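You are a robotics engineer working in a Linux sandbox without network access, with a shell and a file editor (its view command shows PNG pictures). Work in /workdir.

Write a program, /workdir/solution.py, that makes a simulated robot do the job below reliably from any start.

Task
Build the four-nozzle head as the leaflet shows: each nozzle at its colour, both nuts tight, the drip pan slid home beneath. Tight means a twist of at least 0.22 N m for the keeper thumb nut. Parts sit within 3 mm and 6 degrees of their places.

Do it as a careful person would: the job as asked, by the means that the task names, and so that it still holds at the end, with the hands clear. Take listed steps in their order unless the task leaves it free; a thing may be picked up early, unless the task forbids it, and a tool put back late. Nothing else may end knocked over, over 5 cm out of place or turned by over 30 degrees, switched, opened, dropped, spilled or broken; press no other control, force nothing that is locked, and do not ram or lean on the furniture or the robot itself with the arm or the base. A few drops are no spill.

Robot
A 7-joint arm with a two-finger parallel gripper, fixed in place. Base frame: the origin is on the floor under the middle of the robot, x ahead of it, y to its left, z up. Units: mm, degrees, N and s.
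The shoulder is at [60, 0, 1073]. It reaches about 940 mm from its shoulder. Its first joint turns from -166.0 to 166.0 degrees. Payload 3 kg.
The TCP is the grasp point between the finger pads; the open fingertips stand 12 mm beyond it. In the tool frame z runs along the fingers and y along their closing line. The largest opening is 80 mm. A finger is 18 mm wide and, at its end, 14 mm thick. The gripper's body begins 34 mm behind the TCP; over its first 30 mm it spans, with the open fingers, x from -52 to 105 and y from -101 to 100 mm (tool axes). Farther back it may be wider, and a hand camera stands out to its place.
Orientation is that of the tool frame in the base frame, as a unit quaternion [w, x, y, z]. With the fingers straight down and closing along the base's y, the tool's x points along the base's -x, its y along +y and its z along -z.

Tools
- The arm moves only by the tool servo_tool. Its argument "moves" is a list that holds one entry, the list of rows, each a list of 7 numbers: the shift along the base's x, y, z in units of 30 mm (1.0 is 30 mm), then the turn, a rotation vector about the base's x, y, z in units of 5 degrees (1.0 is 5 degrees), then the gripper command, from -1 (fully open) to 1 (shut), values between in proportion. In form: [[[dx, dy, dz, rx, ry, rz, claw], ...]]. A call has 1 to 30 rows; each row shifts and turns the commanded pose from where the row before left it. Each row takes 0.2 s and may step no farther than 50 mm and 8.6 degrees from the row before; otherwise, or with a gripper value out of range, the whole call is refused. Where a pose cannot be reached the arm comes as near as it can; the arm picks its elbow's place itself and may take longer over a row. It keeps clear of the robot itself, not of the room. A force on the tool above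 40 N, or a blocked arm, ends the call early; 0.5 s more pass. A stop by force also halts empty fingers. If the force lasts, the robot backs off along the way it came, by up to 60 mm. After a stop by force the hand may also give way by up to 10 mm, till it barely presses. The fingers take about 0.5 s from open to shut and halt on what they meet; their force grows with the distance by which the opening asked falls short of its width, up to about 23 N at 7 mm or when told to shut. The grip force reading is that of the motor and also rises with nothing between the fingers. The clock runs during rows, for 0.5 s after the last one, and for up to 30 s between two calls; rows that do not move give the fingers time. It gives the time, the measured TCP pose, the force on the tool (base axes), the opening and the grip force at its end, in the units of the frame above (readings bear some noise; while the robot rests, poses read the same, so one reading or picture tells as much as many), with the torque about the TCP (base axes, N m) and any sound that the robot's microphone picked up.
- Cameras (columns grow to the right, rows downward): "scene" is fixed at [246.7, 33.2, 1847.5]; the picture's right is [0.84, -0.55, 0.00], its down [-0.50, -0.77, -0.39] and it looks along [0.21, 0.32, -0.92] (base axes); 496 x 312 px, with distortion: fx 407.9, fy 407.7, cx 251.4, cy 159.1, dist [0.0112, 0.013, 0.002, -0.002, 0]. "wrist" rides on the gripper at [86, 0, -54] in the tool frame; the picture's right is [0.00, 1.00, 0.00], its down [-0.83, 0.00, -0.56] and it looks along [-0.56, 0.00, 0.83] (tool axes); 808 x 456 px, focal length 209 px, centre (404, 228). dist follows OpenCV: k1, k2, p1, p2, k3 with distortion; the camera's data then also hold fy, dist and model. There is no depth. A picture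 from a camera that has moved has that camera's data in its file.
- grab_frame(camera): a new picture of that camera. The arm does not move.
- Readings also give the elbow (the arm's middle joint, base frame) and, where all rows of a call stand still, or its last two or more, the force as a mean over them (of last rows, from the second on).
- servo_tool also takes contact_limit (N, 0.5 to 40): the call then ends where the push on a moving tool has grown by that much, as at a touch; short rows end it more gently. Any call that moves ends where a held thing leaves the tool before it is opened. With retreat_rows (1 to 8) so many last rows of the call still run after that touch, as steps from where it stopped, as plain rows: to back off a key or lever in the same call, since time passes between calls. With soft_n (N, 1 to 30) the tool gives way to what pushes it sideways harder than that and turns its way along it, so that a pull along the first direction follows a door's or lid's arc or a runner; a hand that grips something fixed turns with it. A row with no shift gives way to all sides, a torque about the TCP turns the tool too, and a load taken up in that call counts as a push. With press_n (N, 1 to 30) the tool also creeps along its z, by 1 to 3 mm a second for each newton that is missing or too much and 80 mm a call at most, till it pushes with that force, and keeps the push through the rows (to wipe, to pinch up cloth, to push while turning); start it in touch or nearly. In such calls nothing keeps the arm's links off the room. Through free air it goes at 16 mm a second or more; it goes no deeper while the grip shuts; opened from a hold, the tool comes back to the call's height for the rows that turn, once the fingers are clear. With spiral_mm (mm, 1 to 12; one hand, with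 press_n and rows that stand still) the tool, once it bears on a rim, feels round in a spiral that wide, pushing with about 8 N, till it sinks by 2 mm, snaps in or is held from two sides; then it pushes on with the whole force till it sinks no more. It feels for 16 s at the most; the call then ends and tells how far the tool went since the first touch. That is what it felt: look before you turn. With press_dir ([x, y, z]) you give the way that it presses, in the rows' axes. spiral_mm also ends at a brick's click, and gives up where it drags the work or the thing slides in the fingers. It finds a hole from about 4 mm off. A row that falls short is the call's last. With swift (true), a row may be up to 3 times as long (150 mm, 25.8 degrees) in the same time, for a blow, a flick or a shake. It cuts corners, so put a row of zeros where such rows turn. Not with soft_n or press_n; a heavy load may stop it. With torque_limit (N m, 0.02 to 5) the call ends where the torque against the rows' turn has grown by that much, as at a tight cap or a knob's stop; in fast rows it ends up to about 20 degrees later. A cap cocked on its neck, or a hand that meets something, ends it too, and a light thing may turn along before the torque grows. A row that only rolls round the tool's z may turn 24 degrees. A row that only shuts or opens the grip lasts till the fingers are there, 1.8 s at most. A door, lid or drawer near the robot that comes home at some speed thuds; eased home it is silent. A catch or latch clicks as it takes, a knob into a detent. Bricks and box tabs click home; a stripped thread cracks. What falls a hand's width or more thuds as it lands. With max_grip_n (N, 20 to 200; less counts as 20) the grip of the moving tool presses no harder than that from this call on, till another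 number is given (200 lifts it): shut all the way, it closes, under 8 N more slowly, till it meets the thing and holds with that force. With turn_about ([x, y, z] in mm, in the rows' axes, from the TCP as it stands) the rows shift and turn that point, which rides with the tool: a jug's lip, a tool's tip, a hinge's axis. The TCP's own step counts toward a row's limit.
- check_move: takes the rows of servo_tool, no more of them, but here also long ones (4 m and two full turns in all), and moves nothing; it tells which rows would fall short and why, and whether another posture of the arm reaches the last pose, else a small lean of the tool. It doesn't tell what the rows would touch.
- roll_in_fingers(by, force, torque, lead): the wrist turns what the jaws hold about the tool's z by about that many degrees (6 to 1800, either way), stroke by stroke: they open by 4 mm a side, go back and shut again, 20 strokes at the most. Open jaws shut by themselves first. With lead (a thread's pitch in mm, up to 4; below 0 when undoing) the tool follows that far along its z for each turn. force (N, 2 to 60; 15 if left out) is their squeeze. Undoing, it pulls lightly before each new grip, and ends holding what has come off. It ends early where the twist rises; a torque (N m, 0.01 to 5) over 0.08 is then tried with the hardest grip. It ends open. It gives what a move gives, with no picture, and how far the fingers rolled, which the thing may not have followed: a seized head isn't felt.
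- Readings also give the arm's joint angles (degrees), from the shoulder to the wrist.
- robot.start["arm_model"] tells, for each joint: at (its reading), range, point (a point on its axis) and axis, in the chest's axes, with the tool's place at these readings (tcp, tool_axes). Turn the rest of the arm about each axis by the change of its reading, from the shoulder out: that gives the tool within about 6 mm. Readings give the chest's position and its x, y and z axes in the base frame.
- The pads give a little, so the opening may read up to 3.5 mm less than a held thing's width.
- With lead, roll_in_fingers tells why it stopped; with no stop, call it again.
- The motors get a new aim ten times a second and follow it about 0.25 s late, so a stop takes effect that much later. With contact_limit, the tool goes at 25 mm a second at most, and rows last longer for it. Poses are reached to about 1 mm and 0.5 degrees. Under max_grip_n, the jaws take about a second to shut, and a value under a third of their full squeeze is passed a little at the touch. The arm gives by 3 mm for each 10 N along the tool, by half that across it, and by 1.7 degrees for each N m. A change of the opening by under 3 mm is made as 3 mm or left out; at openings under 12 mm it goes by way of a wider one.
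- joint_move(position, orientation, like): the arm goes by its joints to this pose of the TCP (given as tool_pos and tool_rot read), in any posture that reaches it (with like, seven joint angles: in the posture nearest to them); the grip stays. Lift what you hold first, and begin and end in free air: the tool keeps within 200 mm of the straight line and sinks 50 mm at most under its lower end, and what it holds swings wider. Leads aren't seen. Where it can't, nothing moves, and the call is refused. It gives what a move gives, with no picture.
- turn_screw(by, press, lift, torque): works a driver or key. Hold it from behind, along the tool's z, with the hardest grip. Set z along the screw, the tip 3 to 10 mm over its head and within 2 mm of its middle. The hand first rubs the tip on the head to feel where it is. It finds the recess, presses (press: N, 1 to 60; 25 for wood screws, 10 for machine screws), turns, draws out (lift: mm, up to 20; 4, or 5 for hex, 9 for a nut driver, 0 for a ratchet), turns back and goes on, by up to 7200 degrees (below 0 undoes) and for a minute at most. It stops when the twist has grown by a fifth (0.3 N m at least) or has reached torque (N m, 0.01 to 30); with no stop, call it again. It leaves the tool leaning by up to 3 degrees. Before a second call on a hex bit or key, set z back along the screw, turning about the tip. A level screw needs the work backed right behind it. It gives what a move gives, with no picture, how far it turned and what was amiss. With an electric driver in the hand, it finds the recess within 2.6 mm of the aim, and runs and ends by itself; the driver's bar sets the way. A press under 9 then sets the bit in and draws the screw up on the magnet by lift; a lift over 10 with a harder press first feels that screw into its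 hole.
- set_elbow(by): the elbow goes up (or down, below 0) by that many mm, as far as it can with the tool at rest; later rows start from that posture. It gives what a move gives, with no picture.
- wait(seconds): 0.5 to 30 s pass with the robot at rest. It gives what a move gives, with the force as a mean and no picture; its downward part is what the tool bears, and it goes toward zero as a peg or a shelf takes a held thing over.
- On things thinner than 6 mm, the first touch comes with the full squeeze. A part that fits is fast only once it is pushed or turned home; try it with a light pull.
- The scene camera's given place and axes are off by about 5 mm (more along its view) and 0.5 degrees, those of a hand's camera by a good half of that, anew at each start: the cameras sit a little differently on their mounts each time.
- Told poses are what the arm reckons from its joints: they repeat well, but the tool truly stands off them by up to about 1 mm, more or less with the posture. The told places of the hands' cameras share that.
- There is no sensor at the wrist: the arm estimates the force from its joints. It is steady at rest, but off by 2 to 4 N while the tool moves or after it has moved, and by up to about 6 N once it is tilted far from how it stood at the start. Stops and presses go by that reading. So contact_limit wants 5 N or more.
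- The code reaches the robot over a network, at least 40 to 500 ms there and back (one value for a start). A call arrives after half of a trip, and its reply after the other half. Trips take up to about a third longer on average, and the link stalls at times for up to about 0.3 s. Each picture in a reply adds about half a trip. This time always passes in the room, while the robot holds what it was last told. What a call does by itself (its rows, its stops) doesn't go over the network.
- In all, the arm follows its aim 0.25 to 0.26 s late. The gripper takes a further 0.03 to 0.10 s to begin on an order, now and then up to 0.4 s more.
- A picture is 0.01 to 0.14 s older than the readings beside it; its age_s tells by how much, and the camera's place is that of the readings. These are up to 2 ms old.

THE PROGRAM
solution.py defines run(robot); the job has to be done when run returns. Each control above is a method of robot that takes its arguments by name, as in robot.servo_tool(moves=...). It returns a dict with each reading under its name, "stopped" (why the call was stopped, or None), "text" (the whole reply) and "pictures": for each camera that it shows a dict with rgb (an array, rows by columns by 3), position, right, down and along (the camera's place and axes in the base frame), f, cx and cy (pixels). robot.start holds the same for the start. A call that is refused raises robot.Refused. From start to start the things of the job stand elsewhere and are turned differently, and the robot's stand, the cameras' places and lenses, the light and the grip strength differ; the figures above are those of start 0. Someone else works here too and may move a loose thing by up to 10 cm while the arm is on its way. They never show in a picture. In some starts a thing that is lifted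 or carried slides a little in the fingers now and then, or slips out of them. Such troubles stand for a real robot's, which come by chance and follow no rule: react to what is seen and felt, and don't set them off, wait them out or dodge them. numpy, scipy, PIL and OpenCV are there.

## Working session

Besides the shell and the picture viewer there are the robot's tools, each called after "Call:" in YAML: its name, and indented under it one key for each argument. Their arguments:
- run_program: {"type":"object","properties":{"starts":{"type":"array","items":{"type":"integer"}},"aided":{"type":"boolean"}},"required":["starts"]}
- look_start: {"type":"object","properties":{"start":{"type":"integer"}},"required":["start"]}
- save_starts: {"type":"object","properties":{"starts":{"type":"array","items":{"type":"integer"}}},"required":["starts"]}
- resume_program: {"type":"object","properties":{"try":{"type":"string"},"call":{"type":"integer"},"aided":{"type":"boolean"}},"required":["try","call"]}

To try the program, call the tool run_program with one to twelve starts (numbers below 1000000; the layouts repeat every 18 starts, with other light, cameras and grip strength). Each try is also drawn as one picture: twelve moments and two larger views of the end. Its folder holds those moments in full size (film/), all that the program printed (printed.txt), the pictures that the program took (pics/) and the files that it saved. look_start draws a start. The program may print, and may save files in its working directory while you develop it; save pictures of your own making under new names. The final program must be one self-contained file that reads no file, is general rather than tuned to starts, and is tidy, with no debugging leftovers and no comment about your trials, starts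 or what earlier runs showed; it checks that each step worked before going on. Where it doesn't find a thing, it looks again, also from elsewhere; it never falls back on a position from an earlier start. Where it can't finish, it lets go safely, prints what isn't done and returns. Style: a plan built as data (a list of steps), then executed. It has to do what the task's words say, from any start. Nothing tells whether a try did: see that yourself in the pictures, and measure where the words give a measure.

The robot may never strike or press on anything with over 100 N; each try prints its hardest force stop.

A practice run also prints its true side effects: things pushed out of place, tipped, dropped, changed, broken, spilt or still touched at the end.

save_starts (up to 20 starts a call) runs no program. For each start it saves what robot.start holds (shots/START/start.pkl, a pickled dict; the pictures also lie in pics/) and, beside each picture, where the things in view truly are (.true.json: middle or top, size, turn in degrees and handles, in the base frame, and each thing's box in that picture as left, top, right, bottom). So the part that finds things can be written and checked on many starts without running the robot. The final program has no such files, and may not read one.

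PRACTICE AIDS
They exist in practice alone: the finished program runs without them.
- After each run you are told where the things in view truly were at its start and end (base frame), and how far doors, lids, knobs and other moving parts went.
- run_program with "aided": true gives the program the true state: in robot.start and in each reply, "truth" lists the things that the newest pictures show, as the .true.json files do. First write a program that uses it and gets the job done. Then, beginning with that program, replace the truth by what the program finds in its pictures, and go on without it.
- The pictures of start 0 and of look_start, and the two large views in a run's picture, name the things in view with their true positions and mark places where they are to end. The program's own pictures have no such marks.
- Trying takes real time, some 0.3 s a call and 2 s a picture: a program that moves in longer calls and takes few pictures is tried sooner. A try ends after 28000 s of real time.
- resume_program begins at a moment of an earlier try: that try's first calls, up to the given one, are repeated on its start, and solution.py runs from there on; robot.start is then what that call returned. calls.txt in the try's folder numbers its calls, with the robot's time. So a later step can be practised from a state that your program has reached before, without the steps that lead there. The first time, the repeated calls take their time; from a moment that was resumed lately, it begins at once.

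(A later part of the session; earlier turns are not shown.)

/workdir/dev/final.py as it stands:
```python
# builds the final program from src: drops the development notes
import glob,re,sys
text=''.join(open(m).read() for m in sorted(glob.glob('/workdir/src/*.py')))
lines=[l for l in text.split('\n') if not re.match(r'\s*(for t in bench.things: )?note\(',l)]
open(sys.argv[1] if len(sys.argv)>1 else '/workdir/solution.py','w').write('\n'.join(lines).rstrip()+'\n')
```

```bash
cd /workdir && python dev/final.py && python dev/lint.py solution.py; grep -n "note(\|checkpoint" solution.py; wc -l solution.py; python -m pyflakes solution.py 2>&1 | head; diff tmp/final_v1.py solution.py | grep "^[<>]" | cut -c1-125; sed -n 1,16p solution.py
```

```text
used once: ['run']
unused search score
unused make_room step
1883 solution.py
python3.13: No module named pyflakes
<         self.hulls, self.spins = [block.skin() for block in blocks], [np.eye(4)]
>         self.hulls, self.spins, self.rests = [block.skin() for block in blocks], [np.eye(4)], [np.eye(4)]
> # Besides upright, the pan rests on its back wall, facing either way, and upside down.
> PAN.rests += [pose((0, 0, 28), turn("z", yaw) @ turn("x", -90)) for yaw in (0, 180)]
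> PAN.rests += [pose((0, 0, 20), turn("z", 180) @ turn("x", -176))]
> PAN_BOTTOM = np.array([[(x, y, 0) for y in range(-23, 24, 2)] for x in range(-105, 106, 6)], float)
>     def relief(self, strips, blocks):
>         """By what share the brightness changes along strips of points that lie side by side; -1 if hidden."""
>         seen = self.shows(strips.reshape(-1, 3), blocks, 2).reshape(strips.shape[:2]).all(1)
>         if seen.sum() < 8:
>             return -1.0
>         return np.ptp(np.median(np.log(self.sample(self.image, self.project(strips[seen])).sum(-1) + 18), 0))
> 
<         self.robot, self.claw, self.mount = robot, 80.0, np.eye(4)
>         self.robot, self.claw, self.mount, self.unreached = robot, 80.0, np.eye(4), []
>             if "out of reach" in stopped or "robot's body" in stopped:
>                 self.unreached.append(stances[-1])
<         self.move(s, step=8)
>         self.move(s, step=3)
<             self.move(s, step=8)
>             self.move(s, step=3)
>     def feel_in(self, width):
>         """Presses down lightly and feels round for a hole, in a spiral this wide."""
>         self.follow([self.stance] * 3, press_n=8, spiral_mm=width, press_dir=[0, 0, -1])
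> 
>     def resists_pull(self):
>         """Whether what the fingers hold stays put under a light pull upward."""
>         level, s = self.T[2, 3], self.stance
>         for pull in (3.5, 6.0):
>             self.move(np.r_[s[:2], level + pull, s[3:]], step=2)
>             fast = self.T[2, 3] < level + 1.5
>             if not fast:
>                 self.reckon()
>             if not fast or self.force[2] < -5:
>                 break
>         self.move(np.r_[s[:2], level - 1, s[3:]], step=2)
>         return fast
> 
>     def fit_resting(self, shape, T, views, fallen):
>         """Fits a thing to the pictures near a place; a fallen one may be overturned or leaning on something."""
>         blocks = self.blocks()
> 
>         def worth(found):
>             """The pan is upside down only where its top shows no hollow."""
>             plausible = found.T[2, 2] > -0.5 or 0 <= max(
>                 view.relief(apply(found.T, PAN_BOTTOM), blocks) for view in views) < 0.17
>             return found.support * plausible
> 
>         fits = [fit(shape, T @ rest, views, blocks=blocks, reaches=(8, 5, 3, 2))
>                 for rest in (shape.rests if fallen else shape.rests[:1])]
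>         level = max(fits, key=worth)
>         if not fallen or shape not in (KEEPER, PAN) or level.support >= 0.75:
>             return level
>         leaning = max((fit(shape, found.T, views, (30, 30, 15, 10, 10, 30), blocks, (16, 12, 8, 5, 3, 2))
>                        for found in fits), key=worth)
>         return leaning if leaning.support > max(0.6, level.support + 0.15) else level
> 
<         """Finds things that stand on the table by their plan; a fallen one may be leaning on something."""
>         """Finds things that stand on the table by their plan."""
<                 result = fit(shape, T, views, blocks=self.blocks(), reaches=(8, 5, 3, 2))
<                 if fallen and shape in (KEEPER, PAN) and result.support < 0.75:
<                     leaning = fit(shape, result.T, views, (30, 30, 15, 10, 10, 30), self.blocks(),
<                                   (16, 12, 8, 5, 3, 2))
<                     result = leaning if leaning.support > max(0.6, result.support + 0.15) else result
>                 result = self.fit_resting(shape, T, views, fallen)
<          SPACER: Grip((0, 0, 10), 22, 2, (-16, 16)), KEEPER: Grip((0, 0, 7), 36, 3.5, (-3, 3)),
>          SPACER: Grip((0, 0, 10), 22, 3, (-16, 16)), KEEPER: Grip((0, 0, 7), 36, 3.5, (-3, 3)),
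< TILTS = (0, 8, -8, 15, -15, 22, -22, 28, -28, 34, -34, -40, -45, -50)
> TILTS = (0, 8, -8, 15, -15, 22, -22, 28, -28, 34, -34, 40, -40, -45, -50)
< HOVER, SLACK, EASY_REACH = 42.0, 16.0, 560.0
> HOVER, SLACK, TIP_ROOM, EASY_REACH = 42.0, 16.0, 3.0, 560.0
<         first = bearing(part.T[:3, 1 if part.shape is PAN else 0])
>         first = bearing(part.T[:3, 0]) + 90 * (part.shape is PAN)
<     """Chooses stances and ways that keep clear of the bench's things and of the arm's limits."""
>     """Chooses stances and ways that keep clear of the bench's things and of the arm's limits.
> 
>     unreached lists the stances that the arm failed to get to; after two failures one is given up.
>     """
<     def __init__(self, bench):
<         self.bench = bench
>     def __init__(self, bench, unreached=()):
>         self.bench, self.unreached = bench, unreached
>         if sum(apart(s, t) < 15 and np.abs(s[3:] - t[3:]).max() < 12 for t in self.unreached) > 1:
>             return -np.inf
<         opening, floor = grip.width + SLACK, part.footing + 2
>         opening, floor = grip.width + SLACK, part.footing + TIP_ROOM
<                 low, high = grip.tilts if final else (-52, 40)
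>                 low, high = grip.tilts if final else (-60 if part.shape is PAN else -52, 40)
<                     floors = (floor, goal[2, 3] + grip.floor if final else TABLE + 2)
>                     floors = (floor, goal[2, 3] + grip.floor if final else TABLE + TIP_ROOM)
<                     if back < (14 if part.shape in NOZZLES.values() else 11):
>                     if back < (15 if part.shape in NOZZLES.values() else 12):
>     def can_roll(self, part, T):
>         """Whether the pan, overturned at this pose, leaves the hand room to lean in and roll it back."""
>         point = apply(T, GRIPS[PAN].point)
>         s = stance(np.r_[point[:2], max(point[2] - 8, TABLE + 35)], bearing(T[:3, 0]) - 90, 40)
>         return self.worth(s, GRIPS[PAN].width + SLACK, HOVER, point, [part]) > 0
> 
<             yield [(goal, None) for goal in goals if free(goal)]
>             for rest in shape.rests:
>                 yield [(goal, None) for goal in (level @ rest for level in goals)
>                        if free(goal) and (rest[2, 2] > 0.9 or self.can_roll(part, goal))]
<                 s[2] += max(0.0, (point[2] - 4 if high else part.footing + 2) - tip_room(s))
>                 s[2] += max(0.0, (point[2] - 4 if high else part.footing + TIP_ROOM) - tip_room(s))
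<         self.planner = Planner(self.bench)
>         self.planner = Planner(self.bench, self.arm.unreached)
>         grasp[2] += max(0.0, part.footing + TIP_ROOM - tip_room(grasp))
<         """Puts the held part on the table. Unless it was put squarely on its foot, it is then looked for."""
>         """Puts the held part on the table. Unless it was put squarely on a flat face, it is then looked for."""
<         if slide is None or angle(part.T[:3, 2], UP) > 5:
>         axis = goal[:3, 2] if part.shape is PAN else UP
>         if slide is None or angle(part.T[:3, 2], axis) > 5:
<             part.T = flat(*part.T[:2, 3], bearing(part.T[:3, 0]))
>             height = goal[2, 3] if part.shape is PAN else TABLE
>             part.T = pose((*part.T[:2, 3], height), rotation_onto(part.T[:3, 2], axis) @ part.T[:3, :3])
<                     arm.follow([arm.stance] * 3, press_n=8, spiral_mm=width, press_dir=[0, 0, -1])
>                     arm.feel_in(width)
<         start = moved(arm.stance, 0.3 * UP)
>         pan, start = self.part, moved(arm.stance, 0.3 * UP)
<                      self.bench.clearance(moved(start, d * inward + 4 * UP), 24, [self.part]) > 4)
>                      bench.clearance(moved(start, d * inward + 4 * UP), 24, [pan]) > 4)
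>             self.let_go()
>             bench.lose(pan)
<         pan = self.part
>     def catch_thread(self):
>         """Turns the held nut back and forth on the stud's tip till a light pull shows it to be fast."""
>         arm = self.arm
>         for width in (0, 3, 4):
>             if width:
>                 arm.feel_in(width)
>             pressed = pose((arm.aim @ self.in_hand)[:3, 3] + (arm.T[2, 3] - 2.5 - arm.aim[2, 3]) * UP)
>             backmost = arm.stance[3] + min(90, arm.reply["joint angles"][6] + 190)
>             headings = np.r_[np.linspace(arm.stance[3], backmost, 4), backmost - np.array([30, 60, 90])]
>             arm.move(*(release_for(self.in_hand, pressed, heading) for heading in headings))
>             if arm.resists_pull():
>                 return
>         raise Trouble("the thumb nut does not catch the thread")
> 
>         if (arm.T @ self.in_hand - self.frame.T @ step.seat)[2, 3] > 4:
>             self.catch_thread()
"""Builds the four-nozzle head: pan, bushes, nozzles, spacers, keeper bar, thumb nuts.

The hand camera finds every part by matching a model of its edges to the pictures. Each move is
checked against a model of the bench before it is made, and each step is checked once it is done.
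Units are mm, degrees and N. A pose is a 4 x 4 matrix in the base frame.
"""
import copy
import functools
import itertools
from collections import namedtuple

import cv2
import numpy as np
from scipy.spatial.transform import Rotation

# ---------------------------------------------------------------- geometry
```

```bash
cd /workdir && cp solution.py tmp/final_v2.py && wc -l solution.py && python dev/lint.py solution.py; md5sum solution.py; grep -n "note(\|checkpoint\|open(\|truth" solution.py | head
```

```text
1883 solution.py
used once: ['run']
unused search score
unused make_room step
81b92c83d00a9df5aacd23be1b07881e  solution.py
```

Call:
run_program:
  starts: [4000,4001,4002,4003,4004,4005,4006,4007,4008,4009,4010,4011]

```text
start 4000: the program ran to its end; ended at 824 s after 319 calls; force stops 0; side effects: none; picture: runs/050_start4000/film.png
truly, at the start (base frame, mm): drip pan middle [340.0, -283.0, 751.0], turned -89.0 degrees; guide bush middle [359.0, 31.0, 752.0], turned 57.0 degrees; yellow trial nozzle middle [491.0, 391.0, 812.0], turned -84.0 degrees; guide bush middle [348.0, -80.0, 752.0], turned -102.0 degrees; red trial nozzle middle [480.0, 490.0, 812.0], turned -84.0 degrees; guide bush middle [610.0, -243.0, 752.0], turned 55.0 degrees; green trial nozzle middle [496.0, 341.0, 812.0], turned -84.0 degrees; guide bush middle [571.0, -181.0, 752.0], turned -160.0 degrees; blue trial nozzle middle [486.0, 441.0, 812.0], turned -84.0 degrees; keeper bar middle [365.0, 337.0, 745.0], turned 78.0 degrees; orange spacer middle [375.0, -132.0, 748.0], turned 87.0 degrees; orange spacer middle [627.0, 94.0, 748.0], turned 77.0 degrees; keeper thumb nut middle [538.0, -300.0, 752.0], turned -67.0 degrees; keeper thumb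 nut middle [569.0, -435.0, 752.0], turned -168.0 degrees; nozzle caddy middle [488.0, 416.0, 780.0], turned -84.0 degrees
truly, at the end (base frame, mm): drip pan middle [493.0, 50.0, 761.0], turned -90.0 degrees; guide bush middle [511.0, 140.0, 848.0], turned 50.0 degrees; yellow trial nozzle middle [511.0, 140.0, 852.0], turned -111.0 degrees; guide bush middle [510.0, 80.0, 848.0], turned -87.0 degrees; red trial nozzle middle [510.0, 80.0, 852.0], turned -134.0 degrees; guide bush middle [509.0, -39.0, 848.0], turned 77.0 degrees; green trial nozzle middle [509.0, 21.0, 852.0], turned -117.0 degrees; guide bush middle [509.0, 20.0, 848.0], turned -142.0 degrees; blue trial nozzle middle [509.0, -39.0, 852.0], turned -132.0 degrees; keeper bar middle [511.0, 49.0, 870.0], turned 90.0 degrees; keeper thumb nut middle [510.0, 195.0, 887.0], turned -61.0 degrees; keeper thumb nut middle [510.0, -95.0, 887.0], turned -158.0 degrees; leaflet middle [810.0, -62.0, 873.0], turned -102.0 degrees
Done: slide the drip pan home
Done: seat guide bush 1
Done: seat guide bush 2
Done: seat guide bush 3
Done: seat guide bush 4
Done: make room around the frame
Trouble: the part slipped out of the fingers
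Done: put the green nozzle in at its mark
Done: put the yellow nozzle in at its mark
Done: put the blue nozzle in at its mark
Done: put the red nozzle in at its mark
Done: put spacer 1 on its stud
Done: put spacer 2 on its stud
Done: lay the keeper bar over the nozzles
Done: screw thumb nut 1 tight
Done: screw thumb nut 2 tight

start 4001: the program ran to its end; ended at 806 s after 313 calls; force stops 0; side effects: none; picture: runs/050_start4001/film.png
truly, at the start (base frame, mm): drip pan middle [586.0, 124.0, 751.0], turned 44.0 degrees; guide bush middle [655.0, 418.0, 752.0], turned -173.0 degrees; yellow trial nozzle middle [252.0, 666.0, 812.0], turned -51.0 degrees; guide bush middle [726.0, 84.0, 752.0], turned -64.0 degrees; red trial nozzle middle [189.0, 744.0, 812.0], turned -51.0 degrees; guide bush middle [769.0, 337.0, 752.0], turned -37.0 degrees; green trial nozzle middle [283.0, 627.0, 812.0], turned -51.0 degrees; guide bush middle [581.0, -41.0, 752.0], turned -44.0 degrees; blue trial nozzle middle [221.0, 705.0, 812.0], turned -51.0 degrees; keeper bar middle [157.0, 445.0, 745.0], turned 125.0 degrees; orange spacer middle [432.0, 515.0, 748.0], turned 74.0 degrees; orange spacer middle [582.0, 329.0, 748.0], turned 31.0 degrees; keeper thumb nut middle [814.0, 109.0, 752.0], turned 124.0 degrees; keeper thumb nut middle [628.0, 39.0, 752.0], turned -131.0 degrees; nozzle caddy middle [236.0, 685.0, 780.0], turned -51.0 degrees; leaflet middle [509.0, 653.0, 873.0], turned -47.0 degrees
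truly, at the end (base frame, mm): drip pan middle [383.0, 385.0, 761.0], turned -45.0 degrees; guide bush middle [333.0, 460.0, 848.0], turned 151.0 degrees; yellow trial nozzle middle [334.0, 460.0, 852.0], turned -66.0 degrees; guide bush middle [417.0, 376.0, 848.0], turned -29.0 degrees; red trial nozzle middle [375.0, 418.0, 852.0], turned -87.0 degrees; guide bush middle [375.0, 418.0, 848.0], turned -17.0 degrees; green trial nozzle middle [417.0, 376.0, 852.0], turned -76.0 degrees; guide bush middle [459.0, 333.0, 848.0], turned 2.0 degrees; blue trial nozzle middle [459.0, 334.0, 852.0], turned -83.0 degrees; keeper bar middle [396.0, 397.0, 870.0], turned 135.0 degrees; orange spacer middle [293.0, 499.0, 858.0], turned 79.0 degrees; keeper thumb nut middle [498.0, 294.0, 887.0], turned 139.0 degrees; keeper thumb nut middle [293.0, 499.0, 887.0], turned -117.0 degrees
Done: slide the drip pan home
Done: seat guide bush 1
Done: seat guide bush 2
Done: seat guide bush 3
Done: seat guide bush 4
Done: make room around the frame
Done: put the green nozzle in at its mark
Done: put the yellow nozzle in at its mark
Done: put the blue nozzle in at its mark
Done: put the red nozzle in at its mark
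Done: put spacer 1 on its stud
Done: put spacer 2 on its stud
Done: lay the keeper bar over the nozzles
Done: screw thumb nut 1 tight
Trouble: the part slipped out of the fingers
Done: screw thumb nut 2 tight

start 4002: the program ran to its end; ended at 880 s after 356 calls; force stops 0; side effects: none; picture: runs/050_start4002/film.png
truly, at the start (base frame, mm): drip pan middle [682.0, 88.0, 751.0], turned 140.0 degrees; guide bush middle [441.0, 283.0, 752.0], turned 9.0 degrees; yellow trial nozzle middle [221.0, 657.0, 812.0], turned -68.0 degrees; guide bush middle [822.0, 150.0, 752.0], turned 109.0 degrees; red trial nozzle middle [184.0, 750.0, 812.0], turned -68.0 degrees; guide bush middle [661.0, 408.0, 752.0], turned 150.0 degrees; green trial nozzle middle [240.0, 611.0, 812.0], turned -68.0 degrees; guide bush middle [731.0, 256.0, 752.0], turned -174.0 degrees; blue trial nozzle middle [203.0, 704.0, 812.0], turned -68.0 degrees; keeper bar middle [194.0, 484.0, 745.0], turned -56.0 degrees; orange spacer middle [423.0, 624.0, 748.0], turned -66.0 degrees; orange spacer middle [510.0, 218.0, 748.0], turned 70.0 degrees; keeper thumb nut middle [840.0, 351.0, 752.0], turned 178.0 degrees; keeper thumb nut middle [889.0, 254.0, 752.0], turned -125.0 degrees; nozzle caddy middle [212.0, 680.0, 780.0], turned -68.0 degrees
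truly, at the end (base frame, mm): drip pan middle [455.0, 455.0, 761.0], turned -45.0 degrees; guide bush middle [403.0, 531.0, 848.0], turned 17.0 degrees; yellow trial nozzle middle [403.0, 531.0, 852.0], turned -84.0 degrees; guide bush middle [530.0, 403.0, 848.0], turned 142.0 degrees; red trial nozzle middle [446.0, 488.0, 852.0], turned -104.0 degrees; guide bush middle [446.0, 488.0, 848.0], turned -104.0 degrees; green trial nozzle middle [488.0, 447.0, 852.0], turned -96.0 degrees; guide bush middle [488.0, 446.0, 848.0], turned -150.0 degrees; blue trial nozzle middle [529.0, 403.0, 852.0], turned -105.0 degrees; keeper bar middle [468.0, 467.0, 870.0], turned -45.0 degrees; orange spacer middle [364.0, 570.0, 858.0], turned 84.0 degrees; orange spacer middle [569.0, 364.0, 858.0], turned 30.0 degrees; keeper thumb nut middle [364.0, 569.0, 887.0], turned -132.0 degrees; keeper thumb nut middle [569.0, 364.0, 887.0], turned -72.0 degrees
Done: slide the drip pan home
Done: seat guide bush 1
Trouble: something on the bench has been moved
Done: seat guide bush 2
Done: seat guide bush 3
Done: seat guide bush 4
Done: make room around the frame
Done: put the green nozzle in at its mark
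Done: put the yellow nozzle in at its mark
Done: put the blue nozzle in at its mark
Done: put the red nozzle in at its mark
Done: put spacer 1 on its stud
Done: put spacer 2 on its stud
Done: lay the keeper bar over the nozzles
Done: screw thumb nut 1 tight
Done: screw thumb nut 2 tight

start 4003: the program ran to its end; ended at 871 s after 353 calls; force stops 0; side effects: none; picture: runs/050_start4003/film.png
truly, at the start (base frame, mm): drip pan middle [504.0, -310.0, 751.0], turned -81.0 degrees; guide bush middle [795.0, -368.0, 752.0], turned 149.0 degrees; yellow trial nozzle middle [541.0, 304.0, 812.0], turned -111.0 degrees; guide bush middle [480.0, 98.0, 752.0], turned -18.0 degrees; red trial nozzle middle [576.0, 397.0, 812.0], turned -111.0 degrees; guide bush middle [678.0, -248.0, 752.0], turned 157.0 degrees; green trial nozzle middle [523.0, 257.0, 812.0], turned -111.0 degrees; guide bush middle [779.0, -52.0, 752.0], turned 80.0 degrees; blue trial nozzle middle [558.0, 351.0, 812.0], turned -111.0 degrees; keeper bar middle [750.0, 541.0, 745.0], turned 177.0 degrees; orange spacer middle [525.0, -34.0, 748.0], turned 46.0 degrees; orange spacer middle [531.0, 61.0, 748.0], turned -126.0 degrees; keeper thumb nut middle [807.0, -281.0, 752.0], turned 6.0 degrees; keeper thumb nut middle [696.0, -388.0, 752.0], turned 16.0 degrees; nozzle caddy middle [549.0, 327.0, 780.0], turned -111.0 degrees
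truly, at the end (base frame, mm): drip pan middle [643.0, 50.0, 761.0], turned -90.0 degrees; guide bush middle [660.0, -40.0, 848.0], turned 176.0 degrees; yellow trial nozzle middle [661.0, 139.0, 852.0], turned -131.0 degrees; guide bush middle [661.0, 139.0, 848.0], turned -16.0 degrees; red trial nozzle middle [660.0, 80.0, 852.0], turned -148.0 degrees; guide bush middle [660.0, 19.0, 848.0], turned 179.0 degrees; green trial nozzle middle [659.0, 19.0, 852.0], turned -140.0 degrees; guide bush middle [660.0, 80.0, 848.0], turned -66.0 degrees; blue trial nozzle middle [659.0, -40.0, 852.0], turned -146.0 degrees; keeper bar middle [660.0, 50.0, 870.0], turned -90.0 degrees; orange spacer middle [660.0, 194.0, 858.0], turned 109.0 degrees; orange spacer middle [660.0, -96.0, 858.0], turned 166.0 degrees; keeper thumb nut middle [660.0, -95.0, 887.0], turned 4.0 degrees; keeper thumb nut middle [660.0, 195.0, 887.0], turned 20.0 degrees
Done: slide the drip pan home
Trouble: something on the bench has been moved
Done: seat guide bush 1
Done: seat guide bush 2
Done: seat guide bush 3
Done: seat guide bush 4
Done: make room around the frame
Done: put the green nozzle in at its mark
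Done: put the yellow nozzle in at its mark
Done: put the blue nozzle in at its mark
Done: put the red nozzle in at its mark
Done: put spacer 1 on its stud
Done: put spacer 2 on its stud
Done: lay the keeper bar over the nozzles
Done: screw thumb nut 1 tight
Done: screw thumb nut 2 tight

start 4004: the program ran to its end; ended at 829 s after 339 calls; force stops 0; side effects: none; picture: runs/050_start4004/film.png
truly, at the start (base frame, mm): drip pan middle [530.0, -50.0, 751.0], turned -93.0 degrees; guide bush middle [803.0, -54.0, 752.0], turned 7.0 degrees; yellow trial nozzle middle [614.0, 325.0, 812.0], turned -126.0 degrees; guide bush middle [650.0, -152.0, 752.0], turned 109.0 degrees; red trial nozzle middle [672.0, 406.0, 812.0], turned -126.0 degrees; guide bush middle [826.0, 31.0, 752.0], turned 124.0 degrees; green trial nozzle middle [584.0, 284.0, 812.0], turned -126.0 degrees; guide bush middle [580.0, -338.0, 752.0], turned 114.0 degrees; blue trial nozzle middle [643.0, 365.0, 812.0], turned -126.0 degrees; keeper bar middle [483.0, 313.0, 745.0], turned -86.0 degrees; orange spacer middle [576.0, -230.0, 748.0], turned -76.0 degrees; orange spacer middle [813.0, 194.0, 748.0], turned 154.0 degrees; keeper thumb nut middle [759.0, -152.0, 752.0], turned -62.0 degrees; keeper thumb nut middle [820.0, -301.0, 752.0], turned -138.0 degrees
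truly, at the end (base frame, mm): drip pan middle [693.0, 100.0, 761.0], turned -90.0 degrees; guide bush middle [710.0, 130.0, 848.0], turned -124.0 degrees; yellow trial nozzle middle [711.0, 189.0, 852.0], turned -140.0 degrees; guide bush middle [710.0, 70.0, 848.0], turned 95.0 degrees; red trial nozzle middle [710.0, 131.0, 852.0], turned -144.0 degrees; guide bush middle [711.0, 190.0, 848.0], turned -15.0 degrees; green trial nozzle middle [710.0, 70.0, 852.0], turned -154.0 degrees; guide bush middle [710.0, 10.0, 848.0], turned 145.0 degrees; blue trial nozzle middle [709.0, 11.0, 852.0], turned -161.0 degrees; keeper bar middle [711.0, 100.0, 870.0], turned -90.0 degrees; orange spacer middle [709.0, -45.0, 858.0], turned -112.0 degrees; orange spacer middle [710.0, 244.0, 858.0], turned 45.0 degrees; keeper thumb nut middle [710.0, 245.0, 887.0], turned -76.0 degrees; keeper thumb nut middle [710.0, -45.0, 887.0], turned -134.0 degrees
Done: slide the drip pan home
Done: seat guide bush 1
Done: seat guide bush 2
Done: seat guide bush 3
Done: seat guide bush 4
Done: make room around the frame
Done: put the green nozzle in at its mark
Done: put the yellow nozzle in at its mark
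Done: put the blue nozzle in at its mark
Done: put the red nozzle in at its mark
Done: put spacer 1 on its stud
Done: put spacer 2 on its stud
Done: lay the keeper bar over the nozzles
Done: screw thumb nut 1 tight
Done: screw thumb nut 2 tight

start 4005: the program ran to its end; ended at 732 s after 323 calls; force stops 0; side effects: none; picture: runs/050_start4005/film.png
truly, at the start (base frame, mm): drip pan middle [516.0, -244.0, 751.0], turned -94.0 degrees; guide bush middle [818.0, 26.0, 752.0], turned 107.0 degrees; yellow trial nozzle middle [798.0, 328.0, 812.0], turned -91.0 degrees; guide bush middle [498.0, -4.0, 752.0], turned 37.0 degrees; red trial nozzle middle [799.0, 428.0, 812.0], turned -91.0 degrees; guide bush middle [690.0, -220.0, 752.0], turned 64.0 degrees; green trial nozzle middle [797.0, 278.0, 812.0], turned -91.0 degrees; guide bush middle [702.0, -394.0, 752.0], turned -93.0 degrees; blue trial nozzle middle [798.0, 378.0, 812.0], turned -91.0 degrees; keeper bar middle [582.0, 220.0, 745.0], turned -123.0 degrees; orange spacer middle [625.0, -221.0, 748.0], turned -143.0 degrees; orange spacer middle [599.0, -495.0, 748.0], turned 34.0 degrees; keeper thumb nut middle [798.0, -210.0, 752.0], turned 168.0 degrees; keeper thumb nut middle [730.0, -333.0, 752.0], turned -65.0 degrees
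truly, at the end (base frame, mm): drip pan middle [693.0, -1.0, 761.0], turned -90.0 degrees; guide bush middle [709.0, 29.0, 848.0], turned -45.0 degrees; yellow trial nozzle middle [710.0, 89.0, 852.0], turned -130.0 degrees; guide bush middle [710.0, 89.0, 848.0], turned 40.0 degrees; red trial nozzle middle [709.0, 29.0, 852.0], turned -117.0 degrees; guide bush middle [710.0, -30.0, 848.0], turned 23.0 degrees; green trial nozzle middle [710.0, -30.0, 852.0], turned -126.0 degrees; guide bush middle [710.0, -90.0, 848.0], turned -63.0 degrees; blue trial nozzle middle [709.0, -90.0, 852.0], turned -120.0 degrees; keeper bar middle [711.0, 0.0, 870.0], turned 90.0 degrees; orange spacer middle [710.0, 144.0, 858.0], turned -77.0 degrees; orange spacer middle [710.0, -146.0, 858.0], turned 17.0 degrees; keeper thumb nut middle [710.0, 145.0, 887.0], turned 140.0 degrees; keeper thumb nut middle [710.0, -145.0, 887.0], turned -58.0 degrees
Done: slide the drip pan home
Done: seat guide bush 1
Done: seat guide bush 2
Done: seat guide bush 3
Done: seat guide bush 4
Done: make room around the frame
Done: put the green nozzle in at its mark
Done: put the yellow nozzle in at its mark
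Done: put the blue nozzle in at its mark
Done: put the red nozzle in at its mark
Done: put spacer 1 on its stud
Done: put spacer 2 on its stud
Trouble: the keeper bar is not seen in its place
Done: lay the keeper bar over the nozzles
Done: screw thumb nut 1 tight
Done: screw thumb nut 2 tight

start 4006: the program ran to its end; ended at 810 s after 301 calls; force stops 0; side effects: none; picture: runs/050_start4006/film.png
truly, at the start (base frame, mm): drip pan middle [488.0, 221.0, 751.0], turned 132.0 degrees; guide bush middle [300.0, 408.0, 752.0], turned 35.0 degrees; yellow trial nozzle middle [211.0, 770.0, 812.0], turned -47.0 degrees; guide bush middle [583.0, 432.0, 752.0], turned 87.0 degrees; red trial nozzle middle [143.0, 843.0, 812.0], turned -47.0 degrees; guide bush middle [835.0, 290.0, 752.0], turned -90.0 degrees; green trial nozzle middle [245.0, 733.0, 812.0], turned -47.0 degrees; guide bush middle [550.0, 324.0, 752.0], turned 102.0 degrees; blue trial nozzle middle [177.0, 806.0, 812.0], turned -47.0 degrees; keeper bar middle [50.0, 635.0, 745.0], turned 127.0 degrees; orange spacer middle [363.0, 396.0, 748.0], turned -171.0 degrees; orange spacer middle [675.0, 333.0, 748.0], turned -150.0 degrees; keeper thumb nut middle [700.0, 419.0, 752.0], turned -13.0 degrees; keeper thumb nut middle [607.0, 244.0, 752.0], turned 135.0 degrees
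truly, at the end (base frame, mm): drip pan middle [383.0, 526.0, 761.0], turned -45.0 degrees; guide bush middle [333.0, 601.0, 848.0], turned 21.0 degrees; yellow trial nozzle middle [333.0, 601.0, 852.0], turned -67.0 degrees; guide bush middle [374.0, 559.0, 848.0], turned 107.0 degrees; red trial nozzle middle [374.0, 559.0, 852.0], turned -71.0 degrees; guide bush middle [459.0, 474.0, 848.0], turned -66.0 degrees; green trial nozzle middle [417.0, 517.0, 852.0], turned -77.0 degrees; guide bush middle [417.0, 517.0, 848.0], turned 84.0 degrees; blue trial nozzle middle [459.0, 474.0, 852.0], turned -84.0 degrees; keeper bar middle [397.0, 538.0, 870.0], turned 135.0 degrees; orange spacer middle [294.0, 640.0, 858.0], turned -118.0 degrees; orange spacer middle [498.0, 435.0, 858.0], turned 167.0 degrees; keeper thumb nut middle [293.0, 640.0, 887.0], turned 32.0 degrees; keeper thumb nut middle [498.0, 435.0, 887.0], turned 132.0 degrees
Done: slide the drip pan home
Done: seat guide bush 1
Done: seat guide bush 2
Done: seat guide bush 3
Done: seat guide bush 4
Done: make room around the frame
Done: put the green nozzle in at its mark
Done: put the yellow nozzle in at its mark
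Done: put the blue nozzle in at its mark
Done: put the red nozzle in at its mark
Done: put spacer 1 on its stud
Done: put spacer 2 on its stud
Done: lay the keeper bar over the nozzles
Done: screw thumb nut 1 tight
Done: screw thumb nut 2 tight

start 4007: the program ran to its end; ended at 768 s after 322 calls; force stops 0; side effects: none; picture: runs/050_start4007/film.png
truly, at the start (base frame, mm): drip pan middle [369.0, -289.0, 751.0], turned -96.0 degrees; guide bush middle [595.0, 162.0, 752.0], turned -81.0 degrees; yellow trial nozzle middle [485.0, 386.0, 812.0], turned -72.0 degrees; guide bush middle [634.0, -122.0, 752.0], turned 47.0 degrees; red trial nozzle middle [454.0, 481.0, 812.0], turned -72.0 degrees; guide bush middle [654.0, -14.0, 752.0], turned 88.0 degrees; green trial nozzle middle [500.0, 338.0, 812.0], turned -72.0 degrees; guide bush middle [567.0, -405.0, 752.0], turned -136.0 degrees; blue trial nozzle middle [470.0, 433.0, 812.0], turned -72.0 degrees; keeper bar middle [340.0, 280.0, 745.0], turned -101.0 degrees; orange spacer middle [539.0, -288.0, 748.0], turned -34.0 degrees; orange spacer middle [341.0, 5.0, 748.0], turned -167.0 degrees; keeper thumb nut middle [483.0, -292.0, 752.0], turned 175.0 degrees; keeper thumb nut middle [697.0, -320.0, 752.0], turned 17.0 degrees; nozzle caddy middle [477.0, 409.0, 780.0], turned -72.0 degrees
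truly, at the end (base frame, mm): drip pan middle [493.0, 99.0, 761.0], turned -90.0 degrees; guide bush middle [510.0, 190.0, 848.0], turned 96.0 degrees; yellow trial nozzle middle [511.0, 189.0, 852.0], turned -116.0 degrees; guide bush middle [510.0, 70.0, 848.0], turned 61.0 degrees; red trial nozzle middle [509.0, 130.0, 852.0], turned -108.0 degrees; guide bush middle [509.0, 130.0, 848.0], turned 104.0 degrees; green trial nozzle middle [511.0, 71.0, 852.0], turned -125.0 degrees; guide bush middle [510.0, 10.0, 848.0], turned -101.0 degrees; blue trial nozzle middle [509.0, 11.0, 852.0], turned -119.0 degrees; keeper bar middle [509.0, 101.0, 870.0], turned -90.0 degrees; keeper thumb nut middle [510.0, 245.0, 887.0], turned -143.0 degrees; keeper thumb nut middle [510.0, -45.0, 887.0], turned 25.0 degrees
Done: slide the drip pan home
Done: seat guide bush 1
Done: seat guide bush 2
Done: seat guide bush 3
Done: seat guide bush 4
Done: make room around the frame
Done: put the green nozzle in at its mark
Done: put the yellow nozzle in at its mark
Done: put the blue nozzle in at its mark
Done: put the red nozzle in at its mark
Done: put spacer 1 on its stud
Done: put spacer 2 on its stud
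Trouble: the keeper bar is not seen in its place
Done: lay the keeper bar over the nozzles
Done: screw thumb nut 1 tight
Done: screw thumb nut 2 tight

start 4008: the program ran to its end; ended at 458 s after 331 calls; force stops 0; side effects: none; picture: runs/050_start4008/film.png
truly, at the start (base frame, mm): drip pan middle [554.0, 25.0, 751.0], turned 131.0 degrees; guide bush middle [682.0, 217.0, 752.0], turned 122.0 degrees; yellow trial nozzle middle [221.0, 609.0, 812.0], turned -58.0 degrees; guide bush middle [406.0, 193.0, 752.0], turned -107.0 degrees; red trial nozzle middle [168.0, 694.0, 812.0], turned -58.0 degrees; guide bush middle [604.0, 303.0, 752.0], turned -132.0 degrees; green trial nozzle middle [247.0, 567.0, 812.0], turned -58.0 degrees; guide bush middle [533.0, 233.0, 752.0], turned 80.0 degrees; blue trial nozzle middle [194.0, 652.0, 812.0], turned -58.0 degrees; keeper bar middle [105.0, 457.0, 745.0], turned 115.0 degrees; orange spacer middle [447.0, 512.0, 748.0], turned 43.0 degrees; orange spacer middle [261.0, 269.0, 748.0], turned -27.0 degrees; keeper thumb nut middle [569.0, 159.0, 752.0], turned -139.0 degrees; keeper thumb nut middle [722.0, 30.0, 752.0], turned 7.0 degrees
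truly, at the end (base frame, mm): drip pan middle [570.0, -19.0, 751.0], turned -30.0 degrees; guide bush middle [682.0, 217.0, 752.0], turned 122.0 degrees; yellow trial nozzle middle [221.0, 609.0, 812.0], turned -58.0 degrees; guide bush middle [406.0, 193.0, 752.0], turned -107.0 degrees; red trial nozzle middle [168.0, 694.0, 812.0], turned -58.0 degrees; guide bush middle [604.0, 303.0, 752.0], turned -132.0 degrees; green trial nozzle middle [247.0, 567.0, 812.0], turned -58.0 degrees; guide bush middle [533.0, 233.0, 752.0], turned 80.0 degrees; blue trial nozzle middle [194.0, 652.0, 812.0], turned -58.0 degrees; keeper bar middle [105.0, 457.0, 745.0], turned 115.0 degrees; orange spacer middle [447.0, 512.0, 748.0], turned 43.0 degrees; orange spacer middle [261.0, 269.0, 748.0], turned -27.0 degrees; keeper thumb nut middle [569.0, 159.0, 752.0], turned -139.0 degrees; keeper thumb nut middle [722.0, 30.0, 752.0], turned 7.0 degrees
Trouble: the drip pan has slid too far in the fingers
Trouble: the arm was stopped: out of reach
Trouble: the arm was stopped: out of reach
Trouble: the arm was stopped: out of reach
Trouble: the arm was stopped: out of reach
Trouble: the drip pan lies where the fingers can't take it
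Trouble: the drip pan lies where the fingers can't take it
Trouble: the drip pan lies where the fingers can't take it
Stopped: the drip pan lies where the fingers can't take it
Not done: slide the drip pan home; seat guide bush 1; seat guide bush 2; seat guide bush 3; seat guide bush 4; make room around the frame; put the green nozzle in at its mark; put the yellow nozzle in at its mark; put the blue nozzle in at its mark; put the red nozzle in at its mark; put spacer 1 on its stud; put spacer 2 on its stud; lay the keeper bar over the nozzles; screw thumb nut 1 tight; screw thumb nut 2 tight
Trouble in clearing away: the arm was stopped: out of reach

start 4009: the program ran to its end; ended at 787 s after 294 calls; force stops 0; side effects: none; picture: runs/050_start4009/film.png
truly, at the start (base frame, mm): drip pan middle [477.0, 129.0, 751.0], turned -45.0 degrees; guide bush middle [627.0, 139.0, 752.0], turned -179.0 degrees; yellow trial nozzle middle [206.0, 750.0, 812.0], turned -49.0 degrees; guide bush middle [555.0, 321.0, 752.0], turned -166.0 degrees; red trial nozzle middle [140.0, 825.0, 812.0], turned -49.0 degrees; guide bush middle [357.0, 312.0, 752.0], turned -43.0 degrees; green trial nozzle middle [239.0, 713.0, 812.0], turned -49.0 degrees; guide bush middle [659.0, 480.0, 752.0], turned 153.0 degrees; blue trial nozzle middle [173.0, 788.0, 812.0], turned -49.0 degrees; keeper bar middle [51.0, 627.0, 745.0], turned 126.0 degrees; orange spacer middle [436.0, 575.0, 748.0], turned -143.0 degrees; orange spacer middle [534.0, 516.0, 748.0], turned 137.0 degrees; keeper thumb nut middle [701.0, 407.0, 752.0], turned -142.0 degrees; keeper thumb nut middle [768.0, 281.0, 752.0], turned 95.0 degrees; nozzle caddy middle [190.0,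 769.0, 780.0], turned -49.0 degrees
truly, at the end (base frame, mm): drip pan middle [384.0, 454.0, 761.0], turned -45.0 degrees; guide bush middle [459.0, 404.0, 848.0], turned -150.0 degrees; yellow trial nozzle middle [333.0, 531.0, 852.0], turned -69.0 degrees; guide bush middle [375.0, 488.0, 848.0], turned 147.0 degrees; red trial nozzle middle [375.0, 488.0, 852.0], turned -73.0 degrees; guide bush middle [333.0, 531.0, 848.0], turned -45.0 degrees; green trial nozzle middle [417.0, 446.0, 852.0], turned -80.0 degrees; guide bush middle [417.0, 446.0, 848.0], turned 116.0 degrees; blue trial nozzle middle [459.0, 404.0, 852.0], turned -87.0 degrees; keeper bar middle [395.0, 467.0, 870.0], turned 135.0 degrees; orange spacer middle [293.0, 569.0, 858.0], turned 25.0 degrees; keeper thumb nut middle [293.0, 569.0, 887.0], turned -152.0 degrees; keeper thumb nut middle [499.0, 364.0, 887.0], turned 158.0 degrees
Done: slide the drip pan home
Done: seat guide bush 1
Done: seat guide bush 2
Done: seat guide bush 3
Done: seat guide bush 4
Done: make room around the frame
Done: put the green nozzle in at its mark
Done: put the yellow nozzle in at its mark
Done: put the blue nozzle in at its mark
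Done: put the red nozzle in at its mark
Done: put spacer 1 on its stud
Done: put spacer 2 on its stud
Done: lay the keeper bar over the nozzles
Done: screw thumb nut 1 tight
Done: screw thumb nut 2 tight

start 4010: the program ran to its end; ended at 783 s after 331 calls; force stops 0; side effects: none; picture: runs/050_start4010/film.png
truly, at the start (base frame, mm): drip pan middle [578.0, 43.0, 751.0], turned -70.0 degrees; guide bush middle [333.0, 218.0, 752.0], turned 62.0 degrees; yellow trial nozzle middle [236.0, 645.0, 812.0], turned -14.0 degrees; guide bush middle [678.0, 368.0, 752.0], turned 22.0 degrees; red trial nozzle middle [139.0, 670.0, 812.0], turned -14.0 degrees; guide bush middle [426.0, 141.0, 752.0], turned -176.0 degrees; green trial nozzle middle [285.0, 633.0, 812.0], turned -14.0 degrees; guide bush middle [718.0, 151.0, 752.0], turned 80.0 degrees; blue trial nozzle middle [188.0, 657.0, 812.0], turned -14.0 degrees; keeper bar middle [155.0, 436.0, 745.0], turned -44.0 degrees; orange spacer middle [640.0, 220.0, 748.0], turned 151.0 degrees; orange spacer middle [598.0, 361.0, 748.0], turned -75.0 degrees; keeper thumb nut middle [766.0, 354.0, 752.0], turned -130.0 degrees; keeper thumb nut middle [824.0, 104.0, 752.0], turned 12.0 degrees; nozzle caddy middle [212.0, 651.0, 780.0], turned -14.0 degrees
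truly, at the end (base frame, mm): drip pan middle [384.0, 384.0, 761.0], turned -45.0 degrees; guide bush middle [333.0, 459.0, 848.0], turned 85.0 degrees; yellow trial nozzle middle [333.0, 459.0, 852.0], turned -59.0 degrees; guide bush middle [417.0, 374.0, 848.0], turned 31.0 degrees; red trial nozzle middle [376.0, 417.0, 852.0], turned -54.0 degrees; guide bush middle [376.0, 417.0, 848.0], turned -150.0 degrees; green trial nozzle middle [417.0, 374.0, 852.0], turned -38.0 degrees; guide bush middle [459.0, 332.0, 848.0], turned 110.0 degrees; blue trial nozzle middle [459.0, 332.0, 852.0], turned -80.0 degrees; keeper bar middle [395.0, 396.0, 870.0], turned -45.0 degrees; keeper thumb nut middle [293.0, 499.0, 887.0], turned -133.0 degrees; keeper thumb nut middle [499.0, 293.0, 887.0], turned 22.0 degrees
Done: slide the drip pan home
Done: seat guide bush 1
Done: seat guide bush 2
Done: seat guide bush 3
Done: seat guide bush 4
Done: make room around the frame
Done: put the yellow nozzle in at its mark
Done: put the blue nozzle in at its mark
Done: put the green nozzle in at its mark
Trouble: the part slipped out of the fingers
Done: put the red nozzle in at its mark
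Done: put spacer 1 on its stud
Done: put spacer 2 on its stud
Trouble: the keeper bar is not seen in its place
Done: lay the keeper bar over the nozzles
Done: screw thumb nut 1 tight
Done: screw thumb nut 2 tight

start 4011: the program ran to its end; ended at 1006 s after 460 calls; force stops 0; side effects: none; picture: runs/050_start4011/film.png
truly, at the start (base frame, mm): drip pan middle [102.0, -361.0, 751.0], turned -131.0 degrees; guide bush middle [355.0, -198.0, 752.0], turned 144.0 degrees; yellow trial nozzle middle [687.0, -100.0, 812.0], turned -158.0 degrees; guide bush middle [284.0, -480.0, 752.0], turned 70.0 degrees; red trial nozzle middle [780.0, -62.0, 812.0], turned -158.0 degrees; guide bush middle [458.0, -540.0, 752.0], turned -112.0 degrees; green trial nozzle middle [641.0, -119.0, 812.0], turned -158.0 degrees; guide bush middle [334.0, -687.0, 752.0], turned 129.0 degrees; blue trial nozzle middle [734.0, -81.0, 812.0], turned -158.0 degrees; keeper bar middle [576.0, 45.0, 745.0], turned 33.0 degrees; orange spacer middle [92.0, -614.0, 748.0], turned 26.0 degrees; orange spacer middle [229.0, -391.0, 748.0], turned -55.0 degrees; keeper thumb nut middle [381.0, -642.0, 752.0], turned 179.0 degrees; keeper thumb nut middle [278.0, -571.0, 752.0], turned 134.0 degrees
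truly, at the end (base frame, mm): drip pan middle [420.0, -278.0, 761.0], turned -135.0 degrees; guide bush middle [368.0, -353.0, 848.0], turned 139.0 degrees; yellow trial nozzle middle [494.0, -226.0, 852.0], turned -179.0 degrees; guide bush middle [494.0, -226.0, 848.0], turned 105.0 degrees; red trial nozzle middle [452.0, -268.0, 852.0], turned 177.0 degrees; guide bush middle [452.0, -268.0, 848.0], turned 82.0 degrees; green trial nozzle middle [410.0, -312.0, 852.0], turned 169.0 degrees; guide bush middle [410.0, -312.0, 848.0], turned 124.0 degrees; blue trial nozzle middle [368.0, -353.0, 852.0], turned 164.0 degrees; keeper bar middle [431.0, -289.0, 870.0], turned 45.0 degrees; keeper thumb nut middle [329.0, -392.0, 887.0], turned 171.0 degrees; keeper thumb nut middle [534.0, -187.0, 887.0], turned 132.0 degrees
Done: slide the drip pan home
Done: seat guide bush 1
Trouble: the part slipped out of the fingers
Done: seat guide bush 2
Trouble: the part slipped out of the fingers
Trouble: the part slipped out of the fingers
Done: seat guide bush 3
Done: seat guide bush 4
Done: make room around the frame
Done: put the green nozzle in at its mark
Done: put the yellow nozzle in at its mark
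Done: put the blue nozzle in at its mark
Done: put the red nozzle in at its mark
Done: put spacer 1 on its stud
Done: put spacer 2 on its stud
Done: lay the keeper bar over the nozzles
Done: screw thumb nut 1 tight
Trouble: the part slipped out of the fingers
Done: screw thumb nut 2 tight
```

```bash
cd /workdir && cat runs/050_start4008/calls.txt | cut -c1-220 | head -120; ls runs/050_start4008/pics | wc -l
```

```text
1 0.2 s grab_frame
2 1.6 s servo_tool
3 5.1 s servo_tool
4 5.4 s grab_frame
5 8.3 s servo_tool
6 8.6 s grab_frame
7 13.7 s servo_tool
8 14.1 s grab_frame
9 19.3 s servo_tool
10 19.7 s grab_frame
11 31.7 s servo_tool
12 32.1 s grab_frame
13 35.7 s servo_tool
14 36.1 s grab_frame
15 39.8 s servo_tool
16 40.2 s grab_frame
17 43.7 s servo_tool
18 44.1 s grab_frame
19 54.1 s servo_tool
20 54.5 s grab_frame
21 58.9 s servo_tool
22 59.2 s grab_frame
23 61.0 s servo_tool
24 62.4 s servo_tool
25 62.8 s grab_frame
26 64.2 s servo_tool
27 65.5 s servo_tool
28 69.5 s servo_tool
29 69.8 s grab_frame
30 71.3 s servo_tool
31 73.0 s servo_tool
32 74.0 s servo_tool
33 75.1 s servo_tool
34 76.1 s servo_tool
35 77.4 s servo_tool
36 78.8 s servo_tool
37 85.6 s servo_tool
38 86.0 s grab_frame
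39 87.7 s servo_tool
40 89.1 s servo_tool
41 90.2 s servo_tool
42 90.5 s grab_frame
43 92.0 s servo_tool
44 93.3 s servo_tool
45 98.7 s servo_tool
46 99.0 s grab_frame
47 100.5 s servo_tool
48 102.0 s servo_tool
49 105.5 s servo_tool
50 105.8 s grab_frame
51 107.6 s servo_tool
52 109.2 s servo_tool
53 110.2 s servo_tool
54 111.3 s servo_tool
55 112.3 s servo_tool
56 113.4 s servo_tool
57 114.6 s servo_tool
58 116.1 s servo_tool
59 118.4 s servo_tool
60 120.1 s servo_tool
61 121.3 s servo_tool
62 122.3 s servo_tool
63 123.8 s servo_tool
64 126.2 s servo_tool
65 127.2 s servo_tool
66 129.1 s servo_tool
67 130.8 s servo_tool
68 133.2 s servo_tool
69 134.2 s servo_tool
70 136.1 s servo_tool
71 137.7 s servo_tool
72 139.2 s servo_tool
73 140.3 s servo_tool
74 141.6 s servo_tool
75 144.0 s servo_tool
76 144.3 s grab_frame
77 146.1 s servo_tool
78 147.6 s servo_tool
79 147.9 s grab_frame
80 149.5 s servo_tool
81 150.7 s servo_tool
82 152.2 s servo_tool
83 152.5 s grab_frame
84 154.2 s servo_tool
85 155.8 s servo_tool
86 156.8 s servo_tool
87 157.9 s servo_tool
88 158.9 s servo_tool
89 160.2 s servo_tool
90 161.7 s servo_tool
91 164.0 s servo_tool
92 164.3 s grab_frame
93 166.1 s servo_tool
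94 167.5 s servo_tool
95 167.8 s grab_frame
96 169.3 s servo_tool
97 170.6 s servo_tool
98 172.1 s servo_tool
99 172.4 s grab_frame
100 174.1 s servo_tool
101 175.7 s servo_tool
102 176.8 s servo_tool
103 177.8 s servo_tool
104 178.9 s servo_tool
105 180.1 s servo_tool
106 181.6 s servo_tool
107 184.0 s servo_tool
108 184.3 s grab_frame
109 186.1 s servo_tool
110 187.6 s servo_tool
111 187.9 s grab_frame
112 189.4 s servo_tool
113 190.6 s servo_tool
114 192.1 s servo_tool
115 192.4 s grab_frame
116 193.9 s servo_tool
117 195.5 s servo_tool
118 196.6 s servo_tool
119 197.6 s servo_tool
120 198.7 s servo_tool
128
```

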